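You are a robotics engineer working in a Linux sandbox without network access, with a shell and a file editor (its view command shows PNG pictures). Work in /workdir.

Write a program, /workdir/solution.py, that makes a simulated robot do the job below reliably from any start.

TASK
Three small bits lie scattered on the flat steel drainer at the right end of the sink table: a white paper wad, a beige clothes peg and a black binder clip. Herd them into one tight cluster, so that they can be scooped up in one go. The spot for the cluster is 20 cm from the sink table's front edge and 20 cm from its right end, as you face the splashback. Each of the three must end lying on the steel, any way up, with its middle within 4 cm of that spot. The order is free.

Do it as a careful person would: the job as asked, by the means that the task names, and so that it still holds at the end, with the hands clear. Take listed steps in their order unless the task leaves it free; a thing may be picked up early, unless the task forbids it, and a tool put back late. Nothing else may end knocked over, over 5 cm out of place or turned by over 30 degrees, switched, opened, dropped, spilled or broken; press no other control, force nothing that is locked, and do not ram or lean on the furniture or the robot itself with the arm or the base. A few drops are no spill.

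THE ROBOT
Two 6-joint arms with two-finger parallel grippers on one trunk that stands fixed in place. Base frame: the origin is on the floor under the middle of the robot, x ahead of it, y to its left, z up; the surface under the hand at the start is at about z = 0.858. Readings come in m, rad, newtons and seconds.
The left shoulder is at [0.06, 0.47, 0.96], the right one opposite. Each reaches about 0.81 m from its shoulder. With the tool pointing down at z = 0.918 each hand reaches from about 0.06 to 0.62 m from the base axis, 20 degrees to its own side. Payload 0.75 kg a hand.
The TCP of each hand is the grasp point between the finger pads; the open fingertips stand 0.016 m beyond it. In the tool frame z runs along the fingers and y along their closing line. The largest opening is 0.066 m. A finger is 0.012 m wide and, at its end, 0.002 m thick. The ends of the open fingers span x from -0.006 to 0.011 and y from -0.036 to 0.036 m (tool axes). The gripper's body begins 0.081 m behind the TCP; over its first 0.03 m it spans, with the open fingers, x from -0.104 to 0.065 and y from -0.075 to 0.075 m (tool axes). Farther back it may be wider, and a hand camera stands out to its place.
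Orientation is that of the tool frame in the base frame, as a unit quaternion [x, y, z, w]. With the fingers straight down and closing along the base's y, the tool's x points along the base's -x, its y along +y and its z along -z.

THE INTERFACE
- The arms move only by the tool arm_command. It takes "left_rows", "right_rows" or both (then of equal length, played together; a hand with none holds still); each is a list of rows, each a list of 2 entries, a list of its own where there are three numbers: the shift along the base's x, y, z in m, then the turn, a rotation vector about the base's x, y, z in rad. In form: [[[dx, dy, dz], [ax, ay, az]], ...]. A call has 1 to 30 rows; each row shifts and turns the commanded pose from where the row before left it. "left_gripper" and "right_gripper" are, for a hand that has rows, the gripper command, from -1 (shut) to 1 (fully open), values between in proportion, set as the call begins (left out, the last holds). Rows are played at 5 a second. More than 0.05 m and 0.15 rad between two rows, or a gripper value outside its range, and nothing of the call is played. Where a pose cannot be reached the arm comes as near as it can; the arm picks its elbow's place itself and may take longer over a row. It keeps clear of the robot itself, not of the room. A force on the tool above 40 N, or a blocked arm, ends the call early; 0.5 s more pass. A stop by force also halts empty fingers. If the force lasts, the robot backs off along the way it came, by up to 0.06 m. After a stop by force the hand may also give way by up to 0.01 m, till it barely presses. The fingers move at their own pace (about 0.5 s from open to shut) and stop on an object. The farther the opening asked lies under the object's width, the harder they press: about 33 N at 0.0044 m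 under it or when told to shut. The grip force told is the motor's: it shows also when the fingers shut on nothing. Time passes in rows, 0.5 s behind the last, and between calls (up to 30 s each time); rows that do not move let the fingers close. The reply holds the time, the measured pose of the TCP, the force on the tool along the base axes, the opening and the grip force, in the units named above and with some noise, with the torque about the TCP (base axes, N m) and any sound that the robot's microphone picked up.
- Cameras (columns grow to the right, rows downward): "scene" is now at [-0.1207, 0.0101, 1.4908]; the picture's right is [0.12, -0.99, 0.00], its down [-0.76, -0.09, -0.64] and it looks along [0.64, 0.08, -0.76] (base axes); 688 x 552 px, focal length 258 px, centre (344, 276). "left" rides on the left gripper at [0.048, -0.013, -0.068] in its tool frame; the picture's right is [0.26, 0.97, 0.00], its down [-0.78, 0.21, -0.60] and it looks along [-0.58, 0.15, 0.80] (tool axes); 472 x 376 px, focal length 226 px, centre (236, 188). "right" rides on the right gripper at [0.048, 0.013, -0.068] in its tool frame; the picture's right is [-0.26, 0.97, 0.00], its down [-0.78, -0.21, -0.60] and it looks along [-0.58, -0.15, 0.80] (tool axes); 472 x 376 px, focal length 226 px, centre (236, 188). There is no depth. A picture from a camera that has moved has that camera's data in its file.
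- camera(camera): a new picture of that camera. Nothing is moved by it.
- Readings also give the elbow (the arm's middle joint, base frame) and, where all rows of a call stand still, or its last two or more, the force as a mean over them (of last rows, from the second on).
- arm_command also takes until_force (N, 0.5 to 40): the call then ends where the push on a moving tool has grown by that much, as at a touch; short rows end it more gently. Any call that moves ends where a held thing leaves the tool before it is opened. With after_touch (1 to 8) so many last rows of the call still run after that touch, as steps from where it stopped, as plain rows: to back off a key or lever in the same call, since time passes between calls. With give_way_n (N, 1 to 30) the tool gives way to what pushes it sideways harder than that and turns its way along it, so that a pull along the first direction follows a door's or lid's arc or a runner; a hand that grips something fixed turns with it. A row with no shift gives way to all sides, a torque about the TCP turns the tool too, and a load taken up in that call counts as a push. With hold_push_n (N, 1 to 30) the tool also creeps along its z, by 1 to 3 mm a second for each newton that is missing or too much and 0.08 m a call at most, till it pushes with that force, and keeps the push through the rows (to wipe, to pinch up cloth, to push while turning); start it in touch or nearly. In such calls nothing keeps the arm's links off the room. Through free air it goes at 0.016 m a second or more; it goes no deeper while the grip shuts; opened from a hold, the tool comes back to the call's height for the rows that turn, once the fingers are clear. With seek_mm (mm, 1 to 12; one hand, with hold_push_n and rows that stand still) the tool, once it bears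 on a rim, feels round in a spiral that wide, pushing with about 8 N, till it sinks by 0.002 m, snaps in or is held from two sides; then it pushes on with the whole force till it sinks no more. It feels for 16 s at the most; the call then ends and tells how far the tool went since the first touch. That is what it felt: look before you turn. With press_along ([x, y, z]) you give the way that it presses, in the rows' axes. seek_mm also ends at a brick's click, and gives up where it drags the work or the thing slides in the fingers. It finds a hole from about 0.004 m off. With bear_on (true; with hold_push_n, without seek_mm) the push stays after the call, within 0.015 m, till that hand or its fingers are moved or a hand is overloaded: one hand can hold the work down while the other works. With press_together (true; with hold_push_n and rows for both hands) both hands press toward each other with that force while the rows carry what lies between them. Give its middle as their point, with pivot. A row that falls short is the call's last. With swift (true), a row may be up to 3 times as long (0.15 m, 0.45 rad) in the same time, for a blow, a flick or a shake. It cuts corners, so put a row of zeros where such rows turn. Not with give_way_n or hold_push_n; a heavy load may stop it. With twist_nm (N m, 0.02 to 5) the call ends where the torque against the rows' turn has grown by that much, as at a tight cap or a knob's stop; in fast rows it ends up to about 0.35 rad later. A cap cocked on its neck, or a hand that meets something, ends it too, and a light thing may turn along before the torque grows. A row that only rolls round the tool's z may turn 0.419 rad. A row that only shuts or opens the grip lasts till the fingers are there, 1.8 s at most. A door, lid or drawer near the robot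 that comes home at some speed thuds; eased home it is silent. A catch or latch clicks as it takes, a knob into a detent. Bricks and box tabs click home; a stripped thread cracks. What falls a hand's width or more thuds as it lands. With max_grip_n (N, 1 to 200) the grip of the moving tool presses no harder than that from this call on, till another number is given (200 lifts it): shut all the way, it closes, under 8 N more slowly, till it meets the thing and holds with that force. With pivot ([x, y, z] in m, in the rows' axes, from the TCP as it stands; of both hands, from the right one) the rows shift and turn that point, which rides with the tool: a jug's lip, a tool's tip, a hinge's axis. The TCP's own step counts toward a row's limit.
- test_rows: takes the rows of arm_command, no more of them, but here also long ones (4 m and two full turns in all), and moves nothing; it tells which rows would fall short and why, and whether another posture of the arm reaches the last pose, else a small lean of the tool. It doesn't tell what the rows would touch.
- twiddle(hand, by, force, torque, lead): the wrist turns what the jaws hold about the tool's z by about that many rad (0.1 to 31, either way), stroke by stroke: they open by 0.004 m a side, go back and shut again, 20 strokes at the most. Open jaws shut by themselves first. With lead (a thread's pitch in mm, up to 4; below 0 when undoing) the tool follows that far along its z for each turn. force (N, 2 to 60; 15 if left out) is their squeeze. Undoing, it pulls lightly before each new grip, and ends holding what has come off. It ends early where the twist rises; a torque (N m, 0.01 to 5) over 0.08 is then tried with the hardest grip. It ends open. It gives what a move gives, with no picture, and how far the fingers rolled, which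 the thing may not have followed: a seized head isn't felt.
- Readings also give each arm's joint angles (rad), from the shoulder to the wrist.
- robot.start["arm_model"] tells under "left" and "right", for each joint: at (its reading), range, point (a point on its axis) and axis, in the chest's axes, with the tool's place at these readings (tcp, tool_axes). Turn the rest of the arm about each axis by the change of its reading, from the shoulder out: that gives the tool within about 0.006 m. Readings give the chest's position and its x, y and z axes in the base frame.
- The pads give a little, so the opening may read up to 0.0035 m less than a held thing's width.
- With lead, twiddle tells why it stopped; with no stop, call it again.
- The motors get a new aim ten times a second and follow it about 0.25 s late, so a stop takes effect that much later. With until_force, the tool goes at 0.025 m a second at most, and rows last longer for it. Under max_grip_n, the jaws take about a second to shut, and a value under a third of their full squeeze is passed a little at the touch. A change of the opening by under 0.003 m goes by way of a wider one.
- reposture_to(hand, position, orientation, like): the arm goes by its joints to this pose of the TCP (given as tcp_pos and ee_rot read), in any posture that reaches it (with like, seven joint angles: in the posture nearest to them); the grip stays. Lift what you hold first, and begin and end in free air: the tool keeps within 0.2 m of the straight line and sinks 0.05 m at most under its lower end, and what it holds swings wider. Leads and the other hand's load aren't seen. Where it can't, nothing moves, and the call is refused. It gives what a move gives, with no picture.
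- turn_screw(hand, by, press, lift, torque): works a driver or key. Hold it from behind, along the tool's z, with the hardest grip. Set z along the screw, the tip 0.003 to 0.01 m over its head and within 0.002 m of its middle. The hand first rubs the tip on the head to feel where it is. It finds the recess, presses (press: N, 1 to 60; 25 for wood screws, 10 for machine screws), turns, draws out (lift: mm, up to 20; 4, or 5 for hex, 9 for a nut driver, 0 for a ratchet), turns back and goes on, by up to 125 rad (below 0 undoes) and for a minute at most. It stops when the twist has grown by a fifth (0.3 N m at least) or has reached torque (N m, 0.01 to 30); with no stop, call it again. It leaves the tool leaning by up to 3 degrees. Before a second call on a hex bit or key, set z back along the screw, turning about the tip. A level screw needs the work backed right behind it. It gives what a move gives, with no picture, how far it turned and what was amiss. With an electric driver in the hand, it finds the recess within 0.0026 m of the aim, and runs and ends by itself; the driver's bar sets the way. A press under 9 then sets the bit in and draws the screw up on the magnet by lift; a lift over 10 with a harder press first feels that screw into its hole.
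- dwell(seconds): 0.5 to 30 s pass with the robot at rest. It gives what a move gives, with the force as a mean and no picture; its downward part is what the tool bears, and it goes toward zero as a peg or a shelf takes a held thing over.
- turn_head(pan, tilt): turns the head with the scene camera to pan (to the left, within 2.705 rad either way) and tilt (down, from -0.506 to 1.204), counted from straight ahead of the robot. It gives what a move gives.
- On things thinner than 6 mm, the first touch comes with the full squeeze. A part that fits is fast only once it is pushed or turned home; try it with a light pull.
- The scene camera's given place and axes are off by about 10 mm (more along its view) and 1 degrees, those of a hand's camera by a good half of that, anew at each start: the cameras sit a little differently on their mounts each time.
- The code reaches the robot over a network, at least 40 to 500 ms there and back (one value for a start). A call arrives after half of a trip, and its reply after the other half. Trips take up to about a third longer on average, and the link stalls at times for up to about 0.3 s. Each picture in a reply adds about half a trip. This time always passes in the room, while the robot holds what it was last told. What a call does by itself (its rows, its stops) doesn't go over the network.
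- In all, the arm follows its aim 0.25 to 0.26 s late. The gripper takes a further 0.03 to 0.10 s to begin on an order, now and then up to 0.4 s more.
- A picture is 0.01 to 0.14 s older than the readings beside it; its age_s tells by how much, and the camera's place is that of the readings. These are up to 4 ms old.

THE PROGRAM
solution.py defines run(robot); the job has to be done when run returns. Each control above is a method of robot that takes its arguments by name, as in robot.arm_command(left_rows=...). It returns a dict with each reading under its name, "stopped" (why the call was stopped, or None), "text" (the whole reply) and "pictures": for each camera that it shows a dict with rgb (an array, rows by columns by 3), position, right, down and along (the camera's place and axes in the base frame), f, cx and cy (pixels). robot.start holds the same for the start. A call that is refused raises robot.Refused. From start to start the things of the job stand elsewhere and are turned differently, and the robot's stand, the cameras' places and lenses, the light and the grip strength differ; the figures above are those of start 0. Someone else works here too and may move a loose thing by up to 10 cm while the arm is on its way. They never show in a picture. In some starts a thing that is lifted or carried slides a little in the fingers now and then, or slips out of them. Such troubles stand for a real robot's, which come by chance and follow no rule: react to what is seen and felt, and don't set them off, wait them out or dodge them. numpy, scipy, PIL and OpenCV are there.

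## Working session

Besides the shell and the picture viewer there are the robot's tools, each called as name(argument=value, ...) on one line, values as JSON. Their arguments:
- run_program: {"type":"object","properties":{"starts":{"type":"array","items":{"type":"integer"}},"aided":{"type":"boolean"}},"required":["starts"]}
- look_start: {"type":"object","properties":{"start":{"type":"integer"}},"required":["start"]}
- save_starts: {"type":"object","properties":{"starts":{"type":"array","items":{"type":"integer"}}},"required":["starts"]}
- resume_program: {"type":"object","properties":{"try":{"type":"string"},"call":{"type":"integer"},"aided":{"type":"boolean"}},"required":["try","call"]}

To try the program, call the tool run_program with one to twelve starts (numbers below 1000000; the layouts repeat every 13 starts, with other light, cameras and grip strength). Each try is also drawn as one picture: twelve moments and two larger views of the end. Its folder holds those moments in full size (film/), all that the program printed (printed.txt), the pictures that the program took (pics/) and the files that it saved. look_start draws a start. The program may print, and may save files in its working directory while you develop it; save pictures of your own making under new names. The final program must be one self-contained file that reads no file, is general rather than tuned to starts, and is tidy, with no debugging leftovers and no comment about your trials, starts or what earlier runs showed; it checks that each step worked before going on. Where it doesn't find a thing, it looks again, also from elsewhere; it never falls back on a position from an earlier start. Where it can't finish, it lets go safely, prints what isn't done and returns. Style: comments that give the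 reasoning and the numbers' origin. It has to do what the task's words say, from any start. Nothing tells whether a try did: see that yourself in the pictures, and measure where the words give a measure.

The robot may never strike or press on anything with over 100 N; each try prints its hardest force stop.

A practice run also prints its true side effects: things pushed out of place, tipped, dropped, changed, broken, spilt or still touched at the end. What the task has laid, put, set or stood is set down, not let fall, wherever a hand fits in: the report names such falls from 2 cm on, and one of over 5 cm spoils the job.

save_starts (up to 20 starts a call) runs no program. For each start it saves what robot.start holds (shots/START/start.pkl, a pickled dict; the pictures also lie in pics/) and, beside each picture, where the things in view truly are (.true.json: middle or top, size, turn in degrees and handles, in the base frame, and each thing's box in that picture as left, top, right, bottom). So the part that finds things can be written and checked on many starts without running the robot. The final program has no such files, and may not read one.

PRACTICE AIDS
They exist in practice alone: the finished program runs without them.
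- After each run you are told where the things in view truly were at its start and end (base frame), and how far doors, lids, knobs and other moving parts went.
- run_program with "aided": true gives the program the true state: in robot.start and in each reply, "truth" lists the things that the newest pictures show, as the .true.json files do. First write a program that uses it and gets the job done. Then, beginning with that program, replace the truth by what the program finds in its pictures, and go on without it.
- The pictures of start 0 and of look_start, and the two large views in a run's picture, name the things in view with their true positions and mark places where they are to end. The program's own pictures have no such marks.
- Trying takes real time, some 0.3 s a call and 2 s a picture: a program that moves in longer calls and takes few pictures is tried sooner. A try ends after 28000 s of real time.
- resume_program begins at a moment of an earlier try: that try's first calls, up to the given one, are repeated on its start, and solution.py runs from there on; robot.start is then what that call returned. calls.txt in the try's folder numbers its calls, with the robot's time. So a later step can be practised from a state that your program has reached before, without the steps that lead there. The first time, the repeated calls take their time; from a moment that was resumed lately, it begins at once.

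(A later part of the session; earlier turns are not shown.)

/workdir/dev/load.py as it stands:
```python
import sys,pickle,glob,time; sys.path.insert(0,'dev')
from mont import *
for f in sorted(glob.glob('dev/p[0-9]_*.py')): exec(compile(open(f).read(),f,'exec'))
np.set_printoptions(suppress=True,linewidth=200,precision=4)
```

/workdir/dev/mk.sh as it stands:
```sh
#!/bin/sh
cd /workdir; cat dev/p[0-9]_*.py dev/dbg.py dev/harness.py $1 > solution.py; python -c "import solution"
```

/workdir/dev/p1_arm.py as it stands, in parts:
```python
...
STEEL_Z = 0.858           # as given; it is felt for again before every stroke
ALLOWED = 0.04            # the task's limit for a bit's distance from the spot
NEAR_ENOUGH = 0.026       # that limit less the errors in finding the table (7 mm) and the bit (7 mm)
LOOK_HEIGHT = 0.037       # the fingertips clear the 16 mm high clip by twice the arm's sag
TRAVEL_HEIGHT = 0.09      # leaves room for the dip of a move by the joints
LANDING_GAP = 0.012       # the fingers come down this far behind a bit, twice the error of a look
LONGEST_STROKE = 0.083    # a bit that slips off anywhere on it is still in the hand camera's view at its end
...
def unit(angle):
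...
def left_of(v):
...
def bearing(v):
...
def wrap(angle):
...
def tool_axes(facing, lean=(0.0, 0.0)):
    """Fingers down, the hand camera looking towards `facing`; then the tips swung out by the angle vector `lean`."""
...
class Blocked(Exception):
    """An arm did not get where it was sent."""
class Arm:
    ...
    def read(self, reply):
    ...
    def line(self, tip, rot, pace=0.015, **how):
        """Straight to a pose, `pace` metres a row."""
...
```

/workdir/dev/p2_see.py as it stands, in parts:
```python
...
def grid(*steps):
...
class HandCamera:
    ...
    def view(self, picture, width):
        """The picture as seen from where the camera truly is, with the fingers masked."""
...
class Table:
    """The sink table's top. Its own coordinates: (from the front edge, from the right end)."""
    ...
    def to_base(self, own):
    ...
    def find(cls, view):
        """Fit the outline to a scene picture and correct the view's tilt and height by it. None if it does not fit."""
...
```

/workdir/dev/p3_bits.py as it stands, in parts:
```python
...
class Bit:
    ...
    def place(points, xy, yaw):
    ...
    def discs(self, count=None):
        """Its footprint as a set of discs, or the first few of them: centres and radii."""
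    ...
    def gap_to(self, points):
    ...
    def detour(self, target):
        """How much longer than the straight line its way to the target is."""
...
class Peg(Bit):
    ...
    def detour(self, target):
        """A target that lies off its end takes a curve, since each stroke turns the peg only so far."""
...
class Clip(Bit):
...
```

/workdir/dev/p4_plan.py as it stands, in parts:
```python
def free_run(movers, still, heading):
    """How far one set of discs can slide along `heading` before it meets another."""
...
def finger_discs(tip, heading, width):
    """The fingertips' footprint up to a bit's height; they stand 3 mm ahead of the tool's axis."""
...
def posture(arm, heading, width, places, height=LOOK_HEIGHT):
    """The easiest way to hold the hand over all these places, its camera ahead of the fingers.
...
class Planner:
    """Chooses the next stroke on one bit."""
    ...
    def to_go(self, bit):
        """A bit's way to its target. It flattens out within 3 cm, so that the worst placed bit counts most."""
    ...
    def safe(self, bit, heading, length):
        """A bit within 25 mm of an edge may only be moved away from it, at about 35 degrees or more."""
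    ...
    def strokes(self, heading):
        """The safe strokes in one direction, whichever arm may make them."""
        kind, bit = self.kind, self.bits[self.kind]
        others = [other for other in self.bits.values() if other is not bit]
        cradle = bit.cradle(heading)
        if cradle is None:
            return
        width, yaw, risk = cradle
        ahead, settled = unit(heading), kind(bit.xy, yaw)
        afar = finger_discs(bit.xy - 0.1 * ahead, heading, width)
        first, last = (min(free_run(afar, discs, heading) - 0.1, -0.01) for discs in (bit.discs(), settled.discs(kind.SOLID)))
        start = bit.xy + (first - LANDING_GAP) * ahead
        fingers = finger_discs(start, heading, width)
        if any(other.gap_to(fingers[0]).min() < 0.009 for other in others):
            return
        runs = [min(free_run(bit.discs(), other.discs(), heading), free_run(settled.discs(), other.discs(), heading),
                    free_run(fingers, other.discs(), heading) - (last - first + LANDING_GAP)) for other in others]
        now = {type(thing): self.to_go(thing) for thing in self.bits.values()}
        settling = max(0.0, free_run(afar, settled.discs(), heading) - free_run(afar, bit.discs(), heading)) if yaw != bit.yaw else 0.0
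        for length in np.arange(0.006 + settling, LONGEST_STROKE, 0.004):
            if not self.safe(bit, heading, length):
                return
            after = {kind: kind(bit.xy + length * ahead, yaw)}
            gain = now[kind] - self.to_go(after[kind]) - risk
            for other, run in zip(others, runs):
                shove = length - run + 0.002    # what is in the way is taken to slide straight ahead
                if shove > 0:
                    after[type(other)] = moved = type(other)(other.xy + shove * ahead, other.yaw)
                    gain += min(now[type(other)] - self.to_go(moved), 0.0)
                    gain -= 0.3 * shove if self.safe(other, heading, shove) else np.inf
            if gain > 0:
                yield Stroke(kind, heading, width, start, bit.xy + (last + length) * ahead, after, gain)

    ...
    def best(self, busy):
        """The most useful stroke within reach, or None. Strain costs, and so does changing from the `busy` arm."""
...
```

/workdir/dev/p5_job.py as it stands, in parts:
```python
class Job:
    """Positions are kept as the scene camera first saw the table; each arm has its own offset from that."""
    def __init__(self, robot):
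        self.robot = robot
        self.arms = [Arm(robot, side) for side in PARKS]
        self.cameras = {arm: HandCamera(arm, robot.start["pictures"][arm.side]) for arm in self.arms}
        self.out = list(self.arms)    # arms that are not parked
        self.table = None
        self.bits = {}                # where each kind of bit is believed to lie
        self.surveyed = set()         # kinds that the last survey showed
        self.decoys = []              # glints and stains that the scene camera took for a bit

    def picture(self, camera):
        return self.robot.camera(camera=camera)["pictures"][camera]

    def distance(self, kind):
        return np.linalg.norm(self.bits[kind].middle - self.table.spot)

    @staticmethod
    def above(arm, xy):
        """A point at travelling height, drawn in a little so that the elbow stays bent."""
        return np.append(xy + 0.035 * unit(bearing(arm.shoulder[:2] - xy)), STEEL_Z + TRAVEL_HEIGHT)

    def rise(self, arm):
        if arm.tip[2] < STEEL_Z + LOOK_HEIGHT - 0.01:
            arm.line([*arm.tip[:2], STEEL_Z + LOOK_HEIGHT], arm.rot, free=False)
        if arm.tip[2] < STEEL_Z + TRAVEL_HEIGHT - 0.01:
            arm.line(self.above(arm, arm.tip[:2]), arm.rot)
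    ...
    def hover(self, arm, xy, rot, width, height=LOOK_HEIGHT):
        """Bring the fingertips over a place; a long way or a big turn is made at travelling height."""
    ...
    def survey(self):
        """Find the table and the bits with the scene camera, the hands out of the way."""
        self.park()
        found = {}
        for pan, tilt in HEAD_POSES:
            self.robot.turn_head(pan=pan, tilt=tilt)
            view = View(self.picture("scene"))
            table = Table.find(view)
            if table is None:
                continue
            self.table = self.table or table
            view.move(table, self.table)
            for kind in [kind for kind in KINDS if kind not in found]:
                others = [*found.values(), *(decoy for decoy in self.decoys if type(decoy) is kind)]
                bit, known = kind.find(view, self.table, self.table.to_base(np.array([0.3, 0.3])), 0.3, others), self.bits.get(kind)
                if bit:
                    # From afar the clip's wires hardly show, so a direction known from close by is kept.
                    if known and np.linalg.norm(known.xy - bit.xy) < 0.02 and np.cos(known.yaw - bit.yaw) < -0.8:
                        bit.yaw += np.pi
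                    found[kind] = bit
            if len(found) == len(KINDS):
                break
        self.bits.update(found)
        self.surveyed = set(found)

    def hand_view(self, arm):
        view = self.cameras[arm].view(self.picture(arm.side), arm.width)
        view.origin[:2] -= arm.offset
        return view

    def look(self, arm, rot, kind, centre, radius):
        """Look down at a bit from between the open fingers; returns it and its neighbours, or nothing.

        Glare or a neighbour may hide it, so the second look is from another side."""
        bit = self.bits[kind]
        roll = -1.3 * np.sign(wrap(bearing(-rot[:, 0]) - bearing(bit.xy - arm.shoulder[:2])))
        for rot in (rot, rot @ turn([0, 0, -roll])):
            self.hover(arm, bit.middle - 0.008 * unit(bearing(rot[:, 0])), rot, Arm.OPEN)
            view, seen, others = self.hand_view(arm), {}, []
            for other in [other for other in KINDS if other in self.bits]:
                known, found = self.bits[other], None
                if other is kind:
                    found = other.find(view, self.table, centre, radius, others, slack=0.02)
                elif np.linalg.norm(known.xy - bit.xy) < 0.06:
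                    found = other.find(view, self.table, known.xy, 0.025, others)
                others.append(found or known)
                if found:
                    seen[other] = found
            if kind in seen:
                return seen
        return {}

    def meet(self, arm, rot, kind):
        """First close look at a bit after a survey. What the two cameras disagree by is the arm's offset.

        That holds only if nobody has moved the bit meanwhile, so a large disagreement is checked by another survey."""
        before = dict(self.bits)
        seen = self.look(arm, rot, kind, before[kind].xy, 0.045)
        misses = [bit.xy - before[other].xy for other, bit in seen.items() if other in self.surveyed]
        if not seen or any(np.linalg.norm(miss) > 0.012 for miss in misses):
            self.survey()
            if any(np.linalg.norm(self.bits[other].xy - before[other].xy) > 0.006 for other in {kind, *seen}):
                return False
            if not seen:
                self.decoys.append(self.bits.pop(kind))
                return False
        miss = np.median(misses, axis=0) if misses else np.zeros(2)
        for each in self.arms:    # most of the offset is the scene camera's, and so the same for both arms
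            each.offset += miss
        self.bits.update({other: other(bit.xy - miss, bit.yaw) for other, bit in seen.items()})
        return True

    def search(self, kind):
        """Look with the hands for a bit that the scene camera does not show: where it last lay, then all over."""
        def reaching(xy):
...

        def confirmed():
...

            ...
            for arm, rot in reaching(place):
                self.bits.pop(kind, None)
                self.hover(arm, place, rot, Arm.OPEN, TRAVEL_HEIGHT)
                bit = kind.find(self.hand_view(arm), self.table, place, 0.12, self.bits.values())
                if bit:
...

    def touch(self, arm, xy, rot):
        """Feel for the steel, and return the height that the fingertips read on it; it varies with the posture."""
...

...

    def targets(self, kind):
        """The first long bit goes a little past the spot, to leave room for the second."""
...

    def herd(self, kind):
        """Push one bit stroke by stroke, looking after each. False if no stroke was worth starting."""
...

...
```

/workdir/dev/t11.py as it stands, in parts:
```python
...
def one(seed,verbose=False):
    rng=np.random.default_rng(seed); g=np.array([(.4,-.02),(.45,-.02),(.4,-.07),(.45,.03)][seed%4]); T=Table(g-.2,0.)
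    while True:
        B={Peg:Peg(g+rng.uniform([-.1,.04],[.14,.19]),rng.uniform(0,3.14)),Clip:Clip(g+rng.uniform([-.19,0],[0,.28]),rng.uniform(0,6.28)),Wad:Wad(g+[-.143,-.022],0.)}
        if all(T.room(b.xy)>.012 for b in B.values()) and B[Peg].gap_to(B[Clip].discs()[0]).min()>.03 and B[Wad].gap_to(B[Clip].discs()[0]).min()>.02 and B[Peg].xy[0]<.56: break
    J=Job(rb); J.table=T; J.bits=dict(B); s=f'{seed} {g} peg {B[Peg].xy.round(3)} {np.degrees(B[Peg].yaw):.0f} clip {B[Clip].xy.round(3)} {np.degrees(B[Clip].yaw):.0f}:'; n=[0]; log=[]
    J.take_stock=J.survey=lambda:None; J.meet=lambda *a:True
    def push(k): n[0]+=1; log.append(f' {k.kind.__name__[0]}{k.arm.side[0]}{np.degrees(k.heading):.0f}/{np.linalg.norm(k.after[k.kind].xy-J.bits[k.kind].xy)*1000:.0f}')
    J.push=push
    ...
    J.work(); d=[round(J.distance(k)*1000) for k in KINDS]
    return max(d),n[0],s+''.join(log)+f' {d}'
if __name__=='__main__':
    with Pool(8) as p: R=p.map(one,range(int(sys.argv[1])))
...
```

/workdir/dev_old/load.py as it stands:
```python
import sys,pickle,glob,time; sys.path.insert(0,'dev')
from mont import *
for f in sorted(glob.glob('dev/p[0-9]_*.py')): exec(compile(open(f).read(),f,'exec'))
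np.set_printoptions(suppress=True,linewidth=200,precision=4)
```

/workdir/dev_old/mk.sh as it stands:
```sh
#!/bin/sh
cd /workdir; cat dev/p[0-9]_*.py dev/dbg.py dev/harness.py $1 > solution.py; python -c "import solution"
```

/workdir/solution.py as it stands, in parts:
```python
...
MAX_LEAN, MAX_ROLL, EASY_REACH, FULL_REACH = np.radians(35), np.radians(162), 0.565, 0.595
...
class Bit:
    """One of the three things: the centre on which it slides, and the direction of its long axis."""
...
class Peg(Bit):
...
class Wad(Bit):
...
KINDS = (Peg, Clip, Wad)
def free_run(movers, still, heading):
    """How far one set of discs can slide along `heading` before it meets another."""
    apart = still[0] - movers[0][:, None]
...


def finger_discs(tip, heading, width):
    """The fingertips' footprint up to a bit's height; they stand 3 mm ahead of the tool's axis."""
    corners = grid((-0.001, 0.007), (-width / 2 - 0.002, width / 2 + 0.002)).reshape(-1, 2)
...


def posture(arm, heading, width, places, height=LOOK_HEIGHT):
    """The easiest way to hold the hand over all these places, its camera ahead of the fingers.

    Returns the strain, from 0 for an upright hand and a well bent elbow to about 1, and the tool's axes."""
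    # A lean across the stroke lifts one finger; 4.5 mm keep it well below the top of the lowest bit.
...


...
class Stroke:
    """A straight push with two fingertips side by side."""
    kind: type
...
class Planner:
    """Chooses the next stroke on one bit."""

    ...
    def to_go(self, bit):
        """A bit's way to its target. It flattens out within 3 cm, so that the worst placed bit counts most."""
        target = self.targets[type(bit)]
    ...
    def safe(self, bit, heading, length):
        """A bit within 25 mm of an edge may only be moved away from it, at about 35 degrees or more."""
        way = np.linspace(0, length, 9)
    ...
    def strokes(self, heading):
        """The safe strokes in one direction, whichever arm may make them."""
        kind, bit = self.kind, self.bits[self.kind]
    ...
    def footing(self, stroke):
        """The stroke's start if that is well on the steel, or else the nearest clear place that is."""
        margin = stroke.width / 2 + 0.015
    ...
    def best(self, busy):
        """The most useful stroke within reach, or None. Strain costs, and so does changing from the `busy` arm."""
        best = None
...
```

```bash
cd /workdir; cat > dev/sub.py <<'E'
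def sub(path,*pairs):
    s=open(path).read()
    for a,b in pairs:
        assert s.count(a)==1,(path,a,s.count(a)); s=s.replace(a,b)
    open(path,'w').write(s)
E
python - <<'E'
import sys; sys.path.insert(0,'dev')
from sub import sub
s=open('dev/p4_plan.py').read()
a=s.index("        afar = finger_discs(bit.xy - 0.1 * ahead"); b=s.index("            if not self.safe(bit, heading, length):")
s=s[:a]+'''        afar = finger_discs(bit.xy - 0.1 * ahead, heading, width)

        def behind(discs, gap=0.0):
            """How far behind the bit's centre the fingertips stand when they first come this near its discs."""
            return max(0.1 - free_run(afar, (discs[0], discs[1] + gap), heading), 0.01)

        landing, pushing = behind(bit.discs(), LANDING_GAP), behind(settled.discs(kind.SOLID))
        settling = behind(bit.discs()) - behind(settled.discs())    # how far it moves while it swings round
        start = bit.xy - landing * ahead
        fingers = finger_discs(start, heading, width)
        if any(other.gap_to(fingers[0]).min() < 0.009 for other in others):
            return
        runs = [min(free_run(bit.discs(), other.discs(), heading), free_run(settled.discs(), other.discs(), heading),
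                    free_run(fingers, other.discs(), heading) - landing + pushing) for other in others]
        now = {type(thing): self.to_go(thing) for thing in self.bits.values()}
        for length in np.arange(0.006 + settling, LONGEST_STROKE, 0.004):
'''+s[b:]
s=s.replace("bit.xy + (last + length) * ahead","bit.xy + (length - pushing) * ahead")
open('dev/p4_plan.py','w').write(s)
sub('dev/p1_arm.py',("LANDING_GAP = 0.012       # the fingers come down this far behind a bit, twice the error of a look","LANDING_GAP = 0.011       # the fingers come down this far from a bit, twice the error of a look"))

sub('dev/p5_job.py',
('''        self.surveyed = set()         # kinds that the last survey showed
''','''        self.surveyed = set()         # kinds that the last survey showed
        self.close = set()            # kinds that a hand's camera has seen where they now lie
        self.aligned = False          # whether the arms' offset has been found yet
'''),
('''    @staticmethod
    def above(arm, xy):''','''    def find(self, kind, view, centre, radius, others, slack=0.0):
        """The clip's wires hardly show from afar or in glare, so their direction as last seen from close by helps."""
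        facing = self.bits[Clip].yaw if kind is Clip and Clip in self.close else None
        return kind.find(view, self.table, centre, radius, others, slack, facing)

    @staticmethod
    def above(arm, xy):'''),
('''                bit, known = kind.find(view, self.table, self.table.to_base(np.array([0.3, 0.3])), 0.3, others), self.bits.get(kind)
                if bit:
                    # From afar the clip's wires hardly show, so a direction known from close by is kept.
                    if known and np.linalg.norm(known.xy - bit.xy) < 0.02 and np.cos(known.yaw - bit.yaw) < -0.8:
                        bit.yaw += np.pi
                    found[kind] = bit
            if len(found) == len(KINDS):
                break
        self.bits.update(found)
''','''                bit = self.find(kind, view, self.table.to_base(np.array([0.3, 0.3])), 0.3, others)
                if bit:
                    found[kind] = bit
            if len(found) == len(KINDS):
                break
        self.close -= {kind for kind in self.close & set(found) if np.linalg.norm(found[kind].xy - self.bits[kind].xy) > 0.02}
        self.bits.update(found)
'''),
('''        view.origin[:2] -= arm.offset
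''','''        view.origin -= [*arm.offset, arm.floor]
'''),
('''found = other.find(view, self.table, centre, radius, others, slack=0.02)''','''found = self.find(other, view, centre, radius, others, slack=0.02)'''),
('''found = other.find(view, self.table, known.xy, 0.025, others)''','''found = self.find(other, view, known.xy, 0.025, others)'''),
('''            if kind in seen:
                return seen
''','''            if kind in seen:
                self.close |= set(seen)
                return seen
'''),
('''np.linalg.norm(miss) > 0.012 for miss in misses''','''np.linalg.norm(miss) > 0.015 for miss in misses'''),
('''                self.decoys.append(self.bits.pop(kind))
''','''                self.decoys.append(self.forget(kind))
'''),
('''        for each in self.arms:    # most of the offset is the scene camera's, and so the same for both arms
            each.offset += miss
''','''        # The first offset is mostly the scene camera's own error, and so a good guess for the other arm too.
        for each in [arm] if self.aligned else self.arms:
            each.offset += miss
        self.aligned = True
'''),
('''    def hand_view(self, arm):''','''    def forget(self, kind):
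        self.close.discard(kind)
        return self.bits.pop(kind, None)

    def hand_view(self, arm):'''),
('''                self.bits.pop(kind, None)
                self.hover(''','''                self.forget(kind)
                self.hover('''),
('''                bit = kind.find(self.hand_view(arm), self.table, place, 0.12, self.bits.values())''','''                bit = self.find(kind, self.hand_view(arm), place, 0.12, self.bits.values())'''),
('''                        return
        self.bits.pop(kind, None)
''','''                        return
        self.forget(kind)
'''),
)
s=open('dev/p5_job.py').read()
a=s.index("    def touch(self"); b=s.index("    def targets(self")
s=s[:a]+'''    def touch(self, arm, xy, rot, width):
        """Feel for the steel, and return the height that the fingertips read on it; it varies with the posture.

        The arm can be as stiff as 5 N a millimetre, so it goes down in small steps till it stays behind or the force
        grows. In free air it stays up to 3 mm behind, and friction changes the force by up to 10 N."""
        corners = grid((-0.003, 0.008), (-width / 2 - 0.002, width / 2 + 0.002))
        drop = -(corners @ rot[2, :2]).min()    # a leaning finger lands on its corner
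        xy = xy + arm.offset
        arm.line([*xy, STEEL_Z + drop + 0.017], rot, pace=0.008)
        unloaded = arm.lift
        for depth, lag in ((0.0, 0.005), (0.003, 0.004), (0.006, 0.003), (0.010, 0.003)):
            arm.line([*xy, STEEL_Z + drop - depth], rot, pace=0.004, free=False)
            height = arm.tip[2] - drop - STEEL_Z
            if height > 0.0105:    # more than the readings' error, and about a bit's height
                raise Blocked("the fingers landed on something")
            if height + depth > lag or arm.lift > unloaded + 12:
                arm.floor = height
                return arm.tip[2]
        raise Blocked("the fingers found no steel to land on")

    def push(self, stroke, trim):
        """Come down behind the bit, take aim from there and skim over the steel. `trim`: farther, and to the left."""
        arm, rot, kind, ahead = stroke.arm, stroke.rot, stroke.kind, unit(stroke.heading)
        self.hover(arm, stroke.feel, rot, stroke.width)
        on_steel = stroke.feel is stroke.start
        # Where the stroke starts beyond an edge, the fingertips keep higher so as not to catch on it.
        level = self.touch(arm, stroke.feel, rot, stroke.width) + (0.0015 if on_steel else 0.0035)

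        def slide(xy, **how):
            arm.line([*(xy + arm.offset), level], rot, pace=0.005, **how)

        if not on_steel:
            arm.line([*arm.tip[:2], STEEL_Z + LOOK_HEIGHT], rot, free=False)
            self.hover(arm, stroke.start, rot, stroke.width)
            slide(stroke.start)
        slide(stroke.start)
        bit = self.bits[kind]
        others = [other for other in self.bits.values() if other is not bit]
        seen = self.find(kind, self.hand_view(arm), bit.xy, 0.008, others, slack=0.02)
        aim = seen.xy - bit.xy if seen and np.linalg.norm(seen.xy - bit.xy) < 0.01 else np.zeros(2)
        aim = aim + trim[1] * left_of(ahead)
        first, end = stroke.start + aim + 0.3 * LANDING_GAP * ahead, stroke.end + aim + trim[0] * ahead
        # In legs of 3 cm at most: each corrects the height and the line by the readings of the one before.
        for xy in np.linspace(first, end, int(np.linalg.norm(end - first) / 0.03) + 2):
            slide(xy)
        slide(end - 0.007 * ahead, free=False)    # back off first, so that the rising fingers do not tip the bit
        arm.line([*arm.tip[:2], STEEL_Z + LOOK_HEIGHT], rot, free=False)

'''+s[b:]
a=s.index("    def herd(self")
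s=s[:a]+'''    def follow_up(self, stroke, before):
        """See where a stroke has left things. False if its bit is not to be seen."""
        kind = stroke.kind
        self.bits.update(stroke.after)
        # The bit may have slipped off anywhere along the stroke; if so, it gets a second look from right above.
        centre, radius = (before + self.bits[kind].xy) / 2, np.linalg.norm(self.bits[kind].xy - before) / 2 + 0.025
        for _ in range(2):
            expected = self.bits[kind]
            seen = self.look(stroke.arm, stroke.rot, kind, centre, radius)
            if not seen:
                return False
            self.bits.update(seen)
            centre, radius = seen[kind].xy, 0.025
            if np.linalg.norm(centre - expected.xy) < 0.02:
                break
        return True

    def herd(self, kind):
        """Push one bit stroke by stroke, looking after each. False if no stroke was worth starting."""
        targets, busy = self.targets(kind), None
        trim = np.array([0.003, 0.0])    # the footprints are drawn that much too large
        for step in range(12):
            stroke = Planner(self.table, self.arms, self.bits, kind, targets).best(busy)
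            # A bit that is near enough is disturbed only for a clear gain.
            if stroke is None or stroke.gain < (0.0005 if self.distance(kind) > NEAR_ENOUGH else 0.003):
                return step > 0
            if stroke.arm is not busy:
                if busy:
                    self.survey()
                if not self.meet(stroke.arm, stroke.rot, kind):
                    break
                busy = stroke.arm
                continue
            before = self.bits[kind].xy
            self.push(stroke, trim)
            if not self.follow_up(stroke, before):
                break
            ahead = unit(stroke.heading)
            moved, missed = self.bits[kind].xy - before, self.bits[kind].xy - stroke.after[kind].xy
            if np.linalg.norm(moved) < 0.003:    # the fingers fell short of it
                trim[0] = min(trim[0] + 0.005, 0.018)
            else:
                trim[0] = 0.003
                if missed @ ahead < -0.025:      # it slipped off the fingers, so they go more to that side
                    trim[1] = np.clip(trim[1] + 0.002 * np.sign(missed @ left_of(ahead)), -0.004, 0.004)
        return True

    def take_stock(self):
        """Survey, and let a hand look at any bit that does not show, or that seems done without a close look."""
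        self.survey()
        for kind in KINDS if self.table else ():
            if kind not in self.surveyed or (kind not in self.close and self.distance(kind) <= NEAR_ENOUGH):
                self.search(kind)

    def work(self):
        """Take stock and herd a stray bit, till none is left. The wad comes last: it fits into any gap."""
        for _ in range(12):
            try:
                self.take_stock()
                strays = [kind for kind in self.bits if self.distance(kind) > NEAR_ENOUGH]
                if not any(self.herd(kind) for kind in sorted(strays, key=lambda kind: (kind is Wad, self.distance(kind)))):
                    return
            except Blocked as trouble:
                print("Starting afresh:", trouble)
        self.take_stock()

    def report(self):
        for kind in KINDS:
            if kind not in self.bits:
                print(f"Not done: the {kind.name if self.table else 'table'} cannot be found.")
            else:
                verdict = "Done" if self.distance(kind) <= ALLOWED else "Not done"
                print(f"{verdict}: the {kind.name} lies {self.distance(kind) * 100:.1f} cm from the spot.")


def run(robot):
    job = Job(robot)
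    for step in (job.work, job.park):    # the hands are taken clear whatever became of the work
        try:
            step()
        except (Blocked, robot.Refused) as trouble:
            print("Stopped early:", trouble)
    job.report()
'''
open('dev/p5_job.py','w').write(s)
E
sed -i 's/def push(k):/def push(k,t):/' dev/t11.py; sed -i 's/Pool(8)/Pool(2)/' dev/t11.py; sh dev/mk.sh; time python dev/t11.py 100
```

```text
maxd [ 22.   27.1 220. ] strokes [ 8.  10.1 18. ]
98 [ 0.4  -0.07] peg [0.526 0.098] 13 clip [ 0.265 -0.046] 126: Cr340/82 Cr335/66 Pl265/12 Pl85/11 Pl85/7 Wr5/82 Wr5/46 [220, 15, 16]
66 [ 0.4  -0.07] peg [0.522 0.074] 13 clip [0.329 0.062] 305: Cl290/82 Cr295/66 Pl85/12 Pl260/6 Pl85/7 Pl265/9 Pl85/6 Wr5/82 Wr345/54 Wr50/14 [206, 1, 12]
15 [0.45 0.03] peg [0.516 0.192] 62 clip [0.269 0.19 ] 53: Pl295/77 Pl255/30 Pl85/26 Pl230/80 Pl215/62 Cl315/82 Cl315/82 Cl310/46 Wl5/82 Wl5/54 [8, 36, 16]
51 [0.45 0.03] peg [0.387 0.182] 73 clip [0.448 0.089] 148: Cl275/70 Pl305/82 Pl265/49 Pl275/12 Wl5/82 Wl5/46 [37, 7, 21]
80 [ 0.4  -0.02] peg [0.477 0.023] 7 clip [0.323 0.144] 81: Pr240/77 Pr210/39 Pr60/31 Pr215/17 Pr55/13 Cl290/82 Cl300/82 Cl315/30 Cl220/18 Wr5/82 Wr30/54 [29, 15, 23]
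24 [ 0.4  -0.02] peg [0.379 0.081] 103 clip [0.306 0.138] 205: Pl230/73 Pl270/56 Pl310/48 Pr355/25 Pr30/23 Pr60/33 Pr210/20 Cl305/82 Cl310/82 Cl275/6 Pr215/8 Pr60/16 Pr80/13 Wr5/82 Wr350/54 [19, 24, 19]
29 [ 0.45 -0.02] peg [0.362 0.096] 93 clip [0.31  0.016] 7: Cr335/82 Cr340/58 Pl330/82 Pl295/40 Pl275/20 Pl275/7 Pl265/9 Wr5/82 Wr350/26 [3, 17, 30]
60 [ 0.4  -0.02] peg [0.532 0.169] 71 clip [0.271 0.17 ] 7: Cl295/82 Cl295/82 Cl295/66 Pl305/40 Pl155/68 Pl305/77 Pl155/71 Pl195/80 Pl230/80 Pl260/73 Pl35/21 Pl5/19 Pl350/13 Pl335/8 Cr230/22 Wr5/82 Wr35/46 Wr330/10 [14, 21, 20]
real	1m10.842s
user	2m18.189s
sys	0m0.163s
```

```bash
cd /workdir; cat > dev/t17.py <<'E'
import sys,pickle,glob,numpy as np
np.set_printoptions(suppress=True,linewidth=200,precision=3)
for d in sorted(sum([glob.glob('runs/'+a) for a in sys.argv[1:]],[]),key=lambda d:int(d.split('start')[1])%13):
    L=pickle.load(open(d+'/log.pkl','rb')); T={}; T0=None
    for r in L:
        for t in r.get('truth',[]) or []: T[t['name']]=t
        if T0 is None and 'clothes peg' in T and 'binder clip' in T: T0=dict(T)
        if r.get('tag')=='push<': break
    g=np.array(T['drainer']['top'][:2])-[.14,.01]; o=f"{d[5:]} L{int(d.split('start')[1])%13} g{g}"
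    for n in('clothes peg','binder clip'):
        a,b=np.array(T0[n]['centre'][:2]),np.array(T[n]['centre'][:2]); o+=f" | {n[-4:]} {b} y{T[n]['yaw']:.0f} r{min(np.hypot(*(b-[.06,s*.47])) for s in(1,-1)):.2f}"+(f" moved{b-a} {T[n]['yaw']-T0[n]['yaw']:.0f}" if np.hypot(*(b-a))>.005 else '')
    print(o)
E
python dev/t17.py '006_*' '007_*' '008_*'
```

```text
006_start13 L0 g[ 0.4  -0.03] |  peg [0.426 0.067] y160 r0.54 | clip [0.264 0.172] y32 r0.36 moved[ 0.033 -0.046] 1
008_start26 L0 g[ 0.4  -0.03] |  peg [0.426 0.067] y160 r0.54 | clip [0.231 0.218] y31 r0.30
006_start14 L1 g[ 0.4  -0.03] |  peg [0.539 0.104] y156 r0.60 | clip [0.318 0.081] y46 r0.47
007_start27 L1 g[ 0.4  -0.03] |  peg [0.539 0.104] y156 r0.60 | clip [0.333 0.033] y31 r0.52 moved[ 0.015 -0.048] -15
006_start15 L2 g[ 0.45 -0.03] |  peg [0.516 0.095] y137 r0.59 | clip [0.271 0.13 ] y27 r0.40
008_start28 L2 g[ 0.45 -0.03] |  peg [0.516 0.095] y137 r0.59 | clip [0.271 0.13 ] y27 r0.40
006_start16 L3 g[ 0.4  -0.03] |  peg [0.448 0.125] y96 r0.52 | clip [0.271 0.134] y100 r0.40
007_start29 L3 g[ 0.4  -0.03] |  peg [0.448 0.125] y96 r0.52 | clip [0.271 0.134] y100 r0.40
006_start17 L4 g[ 0.4  -0.03] |  peg [0.423 0.138] y-81 r0.49 | clip [0.265 0.047] y79 r0.47 moved[-0.062 -0.063] -26
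008_start30 L4 g[ 0.4  -0.03] |  peg [0.423 0.138] y-81 r0.49 | clip [0.327 0.11 ] y105 r0.45
006_start18 L5 g[ 0.4  -0.03] |  peg [0.493 0.088] y152 r0.58 | clip [0.243 0.089] y125 r0.42
008_start31 L5 g[ 0.4  -0.03] |  peg [0.431 0.14 ] y153 r0.50 moved[-0.062  0.052] 1 | clip [0.243 0.089] y125 r0.42
006_start19 L6 g[ 0.4  -0.03] |  peg [0.468 0.157] y110 r0.51 | clip [0.317 0.049] y120 r0.49
008_start32 L6 g[ 0.4  -0.03] |  peg [0.468 0.157] y110 r0.51 | clip [0.416 0.04 ] y122 r0.56 moved[ 0.099 -0.009] 2
006_start20 L7 g[ 0.4  -0.08] |  peg [0.299 0.113] y134 r0.43 | clip [0.227 0.134] y-36 r0.38
008_start33 L7 g[ 0.4  -0.08] |  peg [0.299 0.113] y134 r0.43 | clip [0.227 0.134] y-36 r0.38
006_start21 L8 g[ 0.4  -0.03] |  peg [0.311 0.017] y-162 r0.52 | clip [0.228 0.154] y94 r0.36
008_start34 L8 g[ 0.4  -0.03] |  peg [0.311 0.017] y-162 r0.52 | clip [0.228 0.154] y94 r0.36
006_start22 L9 g[0.45 0.02] |  peg [0.523 0.105] y52 r0.59 | clip [0.39 0.1 ] y-104 r0.50
008_start35 L9 g[0.45 0.02] |  peg [0.523 0.105] y52 r0.59 | clip [0.39 0.1 ] y-104 r0.50
006_start23 L10 g[ 0.4  -0.03] |  peg [0.456 0.159] y136 r0.50 | clip [0.332 0.15 ] y24 r0.42
008_start36 L10 g[ 0.4  -0.03] |  peg [0.456 0.159] y136 r0.50 | clip [0.264 0.19 ] y-30 r0.35 moved[-0.068  0.04 ] -54
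006_start24 L11 g[ 0.4  -0.08] |  peg [0.445 0.077] y153 r0.55 | clip [0.299 0.   ] y-61 r0.53
008_start37 L11 g[ 0.4  -0.08] |  peg [0.445 0.077] y153 r0.55 | clip [0.299 0.   ] y-61 r0.53
008_start38 L12 g[ 0.45 -0.03] |  peg [0.463 0.087] y-177 r0.56 moved[-0.015 -0.068] -2 | clip [0.382 0.172] y74 r0.44
```

```bash
cd /workdir; python - <<'E'
import sys; sys.path.insert(0,'dev')
from sub import sub
s=open('dev/t11.py').read()
s=s.replace("    return max(d),n[0]","    if verbose: return J\n    return max(d),n[0]")
open('dev/t11.py','w').write(s)
E
cat > /tmp/b.py <<'E'
src=open('dev/t11.py').read(); exec(src[:src.index("if __name__")])
for seed in map(int,sys.argv[1:]):
    J=one(seed,True); print(seed,{k.__name__:(((b.middle-J.table.spot)*1000).round(),round(np.degrees(b.yaw))) for k,b in J.bits.items()})
    k=max(KINDS,key=J.distance); P=Planner(J.table,J.arms,J.bits,k,J.targets(k))
    for h in range(0,360,10):
        st=list(P.strokes(np.radians(h)))
        if st:
            s=max(st,key=lambda s:s.gain); pl=np.array([s.start,s.end,J.bits[k].middle,s.after[k].middle])
            print('  ',h,round(s.gain*1000,1),round(np.linalg.norm(s.after[k].xy-J.bits[k].xy)*1000),[round(posture(a,s.heading,s.width,pl)[0],2) for a in J.arms])
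print(J.arms[0].hand_length,J.arms[0].shoulder)
E
python /tmp/b.py 15 51 29
```

```text
15 {'Peg': (array([ 6., -5.]), 308), 'Clip': (array([-27.,  24.]), 48), 'Wad': (array([-11., -12.]), 2)}
51 {'Peg': (array([-20.,  31.]), 374), 'Clip': (array([-6.,  2.]), 143), 'Wad': (array([-18., -12.]), -3)}
29 {'Peg': (array([-1.,  3.]), 347), 'Clip': (array([  8., -15.]), 6), 'Wad': (array([-29.,  -4.]), -9)}
0.21581263567136533 [0.0601 0.4699 0.9601]
```

```bash
cd /workdir; cat > dev/p4_plan.py <<'E'


def free_run(movers, still, heading):
    """How far one set of discs can slide along `heading` before it meets another."""
    apart = still[0] - movers[0][:, None]
    ahead, aside = apart @ unit(heading), apart @ left_of(unit(heading))
    chord = (movers[1][:, None] + still[1]) ** 2 - aside ** 2
    meets = (chord > 0) & (ahead > 0)
    return max(0.0, (ahead[meets] - np.sqrt(chord[meets])).min()) if meets.any() else np.inf


def finger_discs(tip, heading, width):
    """The fingertips' footprint up to a bit's height; they stand 3 mm ahead of the tool's axis."""
    corners = grid((-0.001, 0.007), (-width / 2 - 0.002, width / 2 + 0.002)).reshape(-1, 2)
    return Bit.place(corners, tip, heading), np.full(4, 0.003)


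def posture(arm, heading, width, places, height=LOOK_HEIGHT):
    """The easiest way to hold the hand over all these places, its camera ahead of the fingers.

    Returns the strain, from 0 for an upright hand and a well bent elbow to about 1, and the tool's axes."""
    # A lean across the stroke lifts one finger; 4.5 mm keep it well below the top of the lowest bit.
    across = min(np.arcsin(min(0.0045 / (width + 0.002), 1)), MAX_LEAN if width == 0 else 0.3)
    leans = grid(np.linspace(-MAX_LEAN, MAX_LEAN, 31), np.linspace(-across, across, 9)).reshape(-1, 2)
    leans = Bit.place(leans, 0, heading)
    size = np.linalg.norm(leans, axis=1)
    wrists = (places + arm.offset)[:, None] - arm.hand_length * np.sinc(size / np.pi)[:, None] * leans
    rise = STEEL_Z + height + arm.hand_length * np.cos(size) - arm.shoulder[2]
    reach = np.hypot(np.linalg.norm(wrists - arm.shoulder[:2], axis=-1), rise).max(0)
    stretch = np.maximum(reach - EASY_REACH, 0) / (FULL_REACH - EASY_REACH)
    strain = np.where((stretch < 1) & (size <= MAX_LEAN), 0.35 * (size / MAX_LEAN) ** 2 + 0.55 * stretch ** 2, np.inf)
    out = bearing(places.mean(0) - arm.shoulder[:2])
    facing = out + np.clip(wrap(heading + np.pi - out), -MAX_ROLL, MAX_ROLL)
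    return strain.min(), tool_axes(facing, leans[strain.argmin()])


@dataclass
class Stroke:
    """A straight push with two fingertips side by side."""
    kind: type
    heading: float
    width: float
    start: np.ndarray
    end: np.ndarray
    after: dict                # where the bits will then lie
    gain: float                # how much nearer that brings them, less its risks
    feel: np.ndarray = None    # where the fingers feel for the steel's height
    arm: Arm = None
    rot: np.ndarray = None


@dataclass
class Planner:
    """Chooses the next stroke on one bit."""
    table: Table
    arms: list
    bits: dict
    kind: type
    targets: dict

    def astray(self, bit):
        """A bit's way to its target. It flattens out within 3 cm, so that the worst placed bit counts most."""
        far = np.linalg.norm(bit.middle - self.targets[type(bit)])
        return 0.1 * far + 0.9 * (far - 0.02 if far > 0.03 else 0.01 * (far / 0.03) ** 3)

    def to_go(self, bit):
        """Beyond 0.6 m from both shoulders few directions can be pushed in, so a bit is drawn in from there first."""
        target = self.targets[type(bit)]
        here, there = (min(np.linalg.norm(xy - arm.shoulder[:2]) for arm in self.arms) for xy in (bit.xy, target))
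        return self.astray(bit) + bit.detour(target) + 2 * max(0.0, here - max(0.6, there + 0.02))

    def safe(self, bit, heading, length):
        """A bit within 25 mm of an edge may only be moved away from it, at about 35 degrees or more."""
        way = np.linspace(0, length, 9)
        room = self.table.room(bit.xy + way[:, None] * unit(heading))
        return (room > np.minimum(room[0] + 0.55 * way, 0.025) - 0.001).all()

    @property
    def others(self):
        return [bit for kind, bit in self.bits.items() if kind is not self.kind]

    def may_land(self, fingers):
        """With 6 mm to spare, the error of a look, from the other bits."""
        return all((other.gap_to(fingers[0]) - fingers[1]).min() > 0.006 for other in self.others)

    def strokes(self, heading):
        """The safe strokes in one direction, whichever arm may make them."""
        kind, bit = self.kind, self.bits[self.kind]
        cradle = bit.cradle(heading)
        if cradle is None:
            return
        width, yaw, risk = cradle
        ahead, settled = unit(heading), kind(bit.xy, yaw)
        afar = finger_discs(bit.xy - 0.1 * ahead, heading, width)

        def behind(discs, gap=0.0):
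            """How far behind the bit's centre the fingertips stand when they first come this near its discs."""
            return max(0.1 - free_run(afar, (discs[0], discs[1] + gap), heading), 0.01)

        landing, pushing = behind(bit.discs(), LANDING_GAP), behind(settled.discs(kind.SOLID))
        settling = behind(bit.discs()) - behind(settled.discs())    # how far it moves while it swings round
        start = bit.xy - landing * ahead
        fingers = finger_discs(start, heading, width)
        if not self.may_land(fingers):
            return
        runs = [min(free_run(bit.discs(), other.discs(), heading), free_run(settled.discs(), other.discs(), heading),
                    free_run(fingers, other.discs(), heading) - landing + pushing) for other in self.others]
        now = self.to_go(bit)
        for length in np.arange(0.006 + settling, LONGEST_STROKE, 0.004):
            if not self.safe(bit, heading, length):
                return
            after = {kind: kind(bit.xy + length * ahead, yaw)}
            gain = now - self.to_go(after[kind]) - risk
            for other, run in zip(self.others, runs):
                # What is in the way is taken to slide straight ahead. It may not, so shoving it costs extra.
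                shove = length - run + 0.002
                if shove > 0:
                    after[type(other)] = moved = type(other)(other.xy + shove * ahead, other.yaw)
                    gain += min(self.astray(other) - self.astray(moved), 0.0)
                    gain -= 0.3 * shove if self.safe(other, heading, shove) else np.inf
            if gain > 0:
                yield Stroke(kind, heading, width, start, bit.xy + (length - pushing) * ahead, after, gain)

    def swivels(self):
        """Pokes with shut fingers that turn the peg where it lies, each rated by the best stroke that may follow it.

        A rod that is pushed aside by 30 mm at 22 mm from its middle turns by some 30 degrees and moves by 12 mm."""
        peg = self.bits[Peg]
        for end, side in grid((-1, 1), (-1, 1)).reshape(-1, 2):
            heading = peg.yaw + side * np.pi / 2
            contact = peg.xy + end * 0.022 * unit(peg.yaw) - 0.016 * unit(heading)
            start, turned = contact - LANDING_GAP * unit(heading), Peg(peg.xy + 0.012 * unit(heading), peg.yaw + end * side * 0.55)
            if self.may_land(finger_discs(start, heading, 0.0)) and self.safe(peg, heading, 0.012):
                then = replace(self, bits={**self.bits, Peg: turned}).easiest(None)
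                gain = (then.gain if then else 0.0) + self.to_go(peg) - self.to_go(turned)
                yield Stroke(Peg, heading, 0.0, start, contact + 0.03 * unit(heading), {Peg: turned}, 0.5 * gain)

    def footing(self, stroke):
        """The stroke's start if that is well on the steel, or else the nearest clear place that is."""
        margin = stroke.width / 2 + 0.015
        if self.table.room(stroke.start) > margin:
            return stroke.start
        places = stroke.start + 0.01 * grid(*[np.arange(-15, 16)] * 2).reshape(-1, 2)
        clear = np.min([self.table.room(places), *(bit.gap_to(places) for bit in self.bits.values())], axis=0) > margin
        return places[np.where(clear, np.linalg.norm(places - stroke.start, axis=1), np.inf).argmin()]

    def easiest(self, busy, strokes=None):
        """The most useful stroke within reach, or None. Strain costs, and so does changing from the `busy` arm."""
        if strokes is None:
            strokes = [stroke for heading in np.radians(np.arange(0, 360, 5)) for stroke in self.strokes(heading)]
        best = None
        for stroke in sorted(strokes, key=lambda stroke: -stroke.gain):
            if best and stroke.gain < best.gain:
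                break
            feel = self.footing(stroke)
            places = np.array([feel, stroke.start, stroke.end, self.bits[self.kind].middle, stroke.after[self.kind].middle])
            for arm in self.arms:
                strain, rot = posture(arm, stroke.heading, stroke.width, places)
                gain = stroke.gain * max(1 - strain, 0.0) * (1.0 if arm is busy else 0.85)
                if gain > (best.gain if best else 0.0):
                    best = replace(stroke, gain=gain, feel=feel, arm=arm, rot=rot)
        return best

    def best(self, busy):
        """A stroke that is worth making, or None. A bit that is near enough is disturbed only for a clear gain."""
        stray = np.linalg.norm(self.bits[self.kind].middle - self.table.spot) > NEAR_ENOUGH
        choices = [self.easiest(busy)]
        if stray and self.kind is Peg and (choices[0] is None or choices[0].gain < 0.004):
            choices.append(self.easiest(busy, self.swivels()))
        worthwhile = [stroke for stroke in choices if stroke and stroke.gain > (0.0005 if stray else 0.003)]
        return max(worthwhile, key=lambda stroke: stroke.gain, default=None)
E
python - <<'E'
import sys; sys.path.insert(0,'dev')
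from sub import sub
sub('dev/p5_job.py',('''            # A bit that is near enough is disturbed only for a clear gain.
            if stroke is None or stroke.gain < (0.0005 if self.distance(kind) > NEAR_ENOUGH else 0.003):
''','''            if stroke is None:
'''))
s=open('dev/t11.py').read()
a=s.index("    while True:"); b=s.index("    J=Job(rb)")
s=s[:a]+'''    LAY=[((.4,-.03),(.426,.067,160),(.231,.218,31)),((.4,-.03),(.539,.104,156),(.318,.081,46)),((.45,-.03),(.516,.095,137),(.271,.13,27)),((.4,-.03),(.448,.125,96),(.271,.134,100)),((.4,-.03),(.423,.138,-81),(.327,.11,105)),((.4,-.03),(.493,.088,152),(.243,.089,125)),((.4,-.03),(.468,.157,110),(.317,.049,120)),((.4,-.08),(.299,.113,134),(.227,.134,-36)),((.4,-.03),(.311,.017,-162),(.228,.154,94)),((.45,.02),(.523,.105,52),(.39,.1,-104)),((.4,-.03),(.456,.159,136),(.332,.15,24)),((.4,-.08),(.445,.077,153),(.299,0,-61)),((.45,-.03),(.478,.155,-177),(.382,.172,74))]
    g,p,c=LAY[seed%13]; g=np.array(g); T=Table(g-[.2,.19],0.)
    while True:
        B={Peg:Peg(np.array(p[:2]),np.radians(p[2])),Clip:Clip(np.array(c[:2])-.016*unit(np.radians(c[2]+90)),np.radians(c[2]+90)),Wad:Wad(g+[-.143,-.012],0.)}
        k=[Peg,Peg,Peg,Clip,Wad][rng.integers(5)]; B[k]=k(B[k].xy+rng.uniform(.04,.1)*unit(rng.uniform(0,6.28)),B[k].yaw+rng.uniform(-1,1))
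        if all(T.room(b.xy)>.012 for b in B.values()) and B[Peg].gap_to(B[Clip].discs()[0]).min()>.015 and B[Wad].gap_to(B[Clip].discs()[0]).min()>.015 and B[Wad].gap_to(B[Peg].discs()[0]).min()>.015: break
'''+s[b:]
s=s.replace("{k.kind.__name__[0]}{k.arm.side[0]}","{k.kind.__name__[0] if k.width else \"S\"}{k.arm.side[0]}")
s=s.replace("{seed} {g} peg {B[Peg].xy.round(3)}","{seed} {g} r{np.hypot(*(B[Peg].xy-[.06,.47])):.2f} peg {B[Peg].xy.round(3)}")
open('dev/t11.py','w').write(s)
E
time python dev/t11.py 260
```

```text
maxd [22. 25. 28.] strokes [ 8. 11. 14.]
116 [ 0.45 -0.03] r0.61 peg [0.567 0.13 ] -125 clip [0.397 0.168] 164: Pl180/80 Pl220/82 Pl255/79 Pl295/40 Pr330/21 Cl290/82 Cl285/82 Cl340/14 Cl275/6 Sr336/12 Pr95/21 Wr5/82 Wr10/50 [18, 25, 12]
184 [ 0.45 -0.03] r0.67 peg [0.571 0.043] 162 clip [0.278 0.116] 117: Sl72/12 Pl120/51 Pl260/18 Pl245/67 Pl95/30 Pl250/81 Pr235/43 Pr70/11 Cl325/82 Cl305/82 Cl305/70 Cr15/14 Wr5/82 Wr5/42 [24, 16, 15]
196 [ 0.4  -0.03] r0.64 peg [0.53 0.04] 205 clip [0.33 0.07] 136: Cl300/82 Cl305/54 Pl150/80 Pl185/67 Pl220/58 Pl5/47 Pl230/28 Pl265/25 Pl295/23 Wr10/82 Wr20/34 Wr340/6 [25, 24, 26]
236 [ 0.45 -0.03] r0.65 peg [0.567 0.066] 164 clip [0.278 0.116] 117: Pl110/45 Pl245/62 Pl205/73 Pl245/36 Pl275/18 Cl325/82 Cl320/82 Cl325/50 Cl320/10 Wr5/82 Wr30/42 Wr345/10 [9, 26, 19]
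241 [ 0.4  -0.08] r0.48 peg [0.294 0.052] 125 clip [0.218 0.121] 54: Pl0/80 Pl330/80 Pl295/64 Pr255/37 Pr215/26 Pr180/20 Sr183/12 Cl310/82 Cl310/82 Cl320/82 Cr315/18 Cr180/10 Wr5/82 Wr5/42 [24, 19, 23]
52 [ 0.4  -0.03] r0.59 peg [0.478 0.049] 205 clip [0.239 0.204] 121: Pl260/80 Pr215/66 Pr65/35 Pr215/19 Pr180/18 Cl305/82 Cl305/82 Cl305/82 Cl275/38 Wr5/82 Wr15/46 [26, 13, 13]
191 [0.45 0.02] r0.62 peg [0.594 0.157] 40 clip [0.374 0.104] -14: Cl300/82 Pl165/79 Pl205/82 Pl230/79 Pl15/47 Pl235/20 Pl270/23 Pl305/20 Wl5/82 Wl5/30 [18, 19, 27]
207 [ 0.45 -0.03] r0.59 peg [0.53  0.108] -168 clip [0.397 0.168] 164: Pl245/81 Pl255/70 Pr230/25 Pr70/11 Cl290/82 Cl290/82 Cl300/14 Cl280/10 Cl245/10 Sr65/12 Wr5/82 Wr5/58 [25, 16, 3]
real	3m16.466s
user	6m28.473s
sys	0m0.247s
```

```bash
cd /workdir; sh dev/mk.sh
```

```text
(no output)
```

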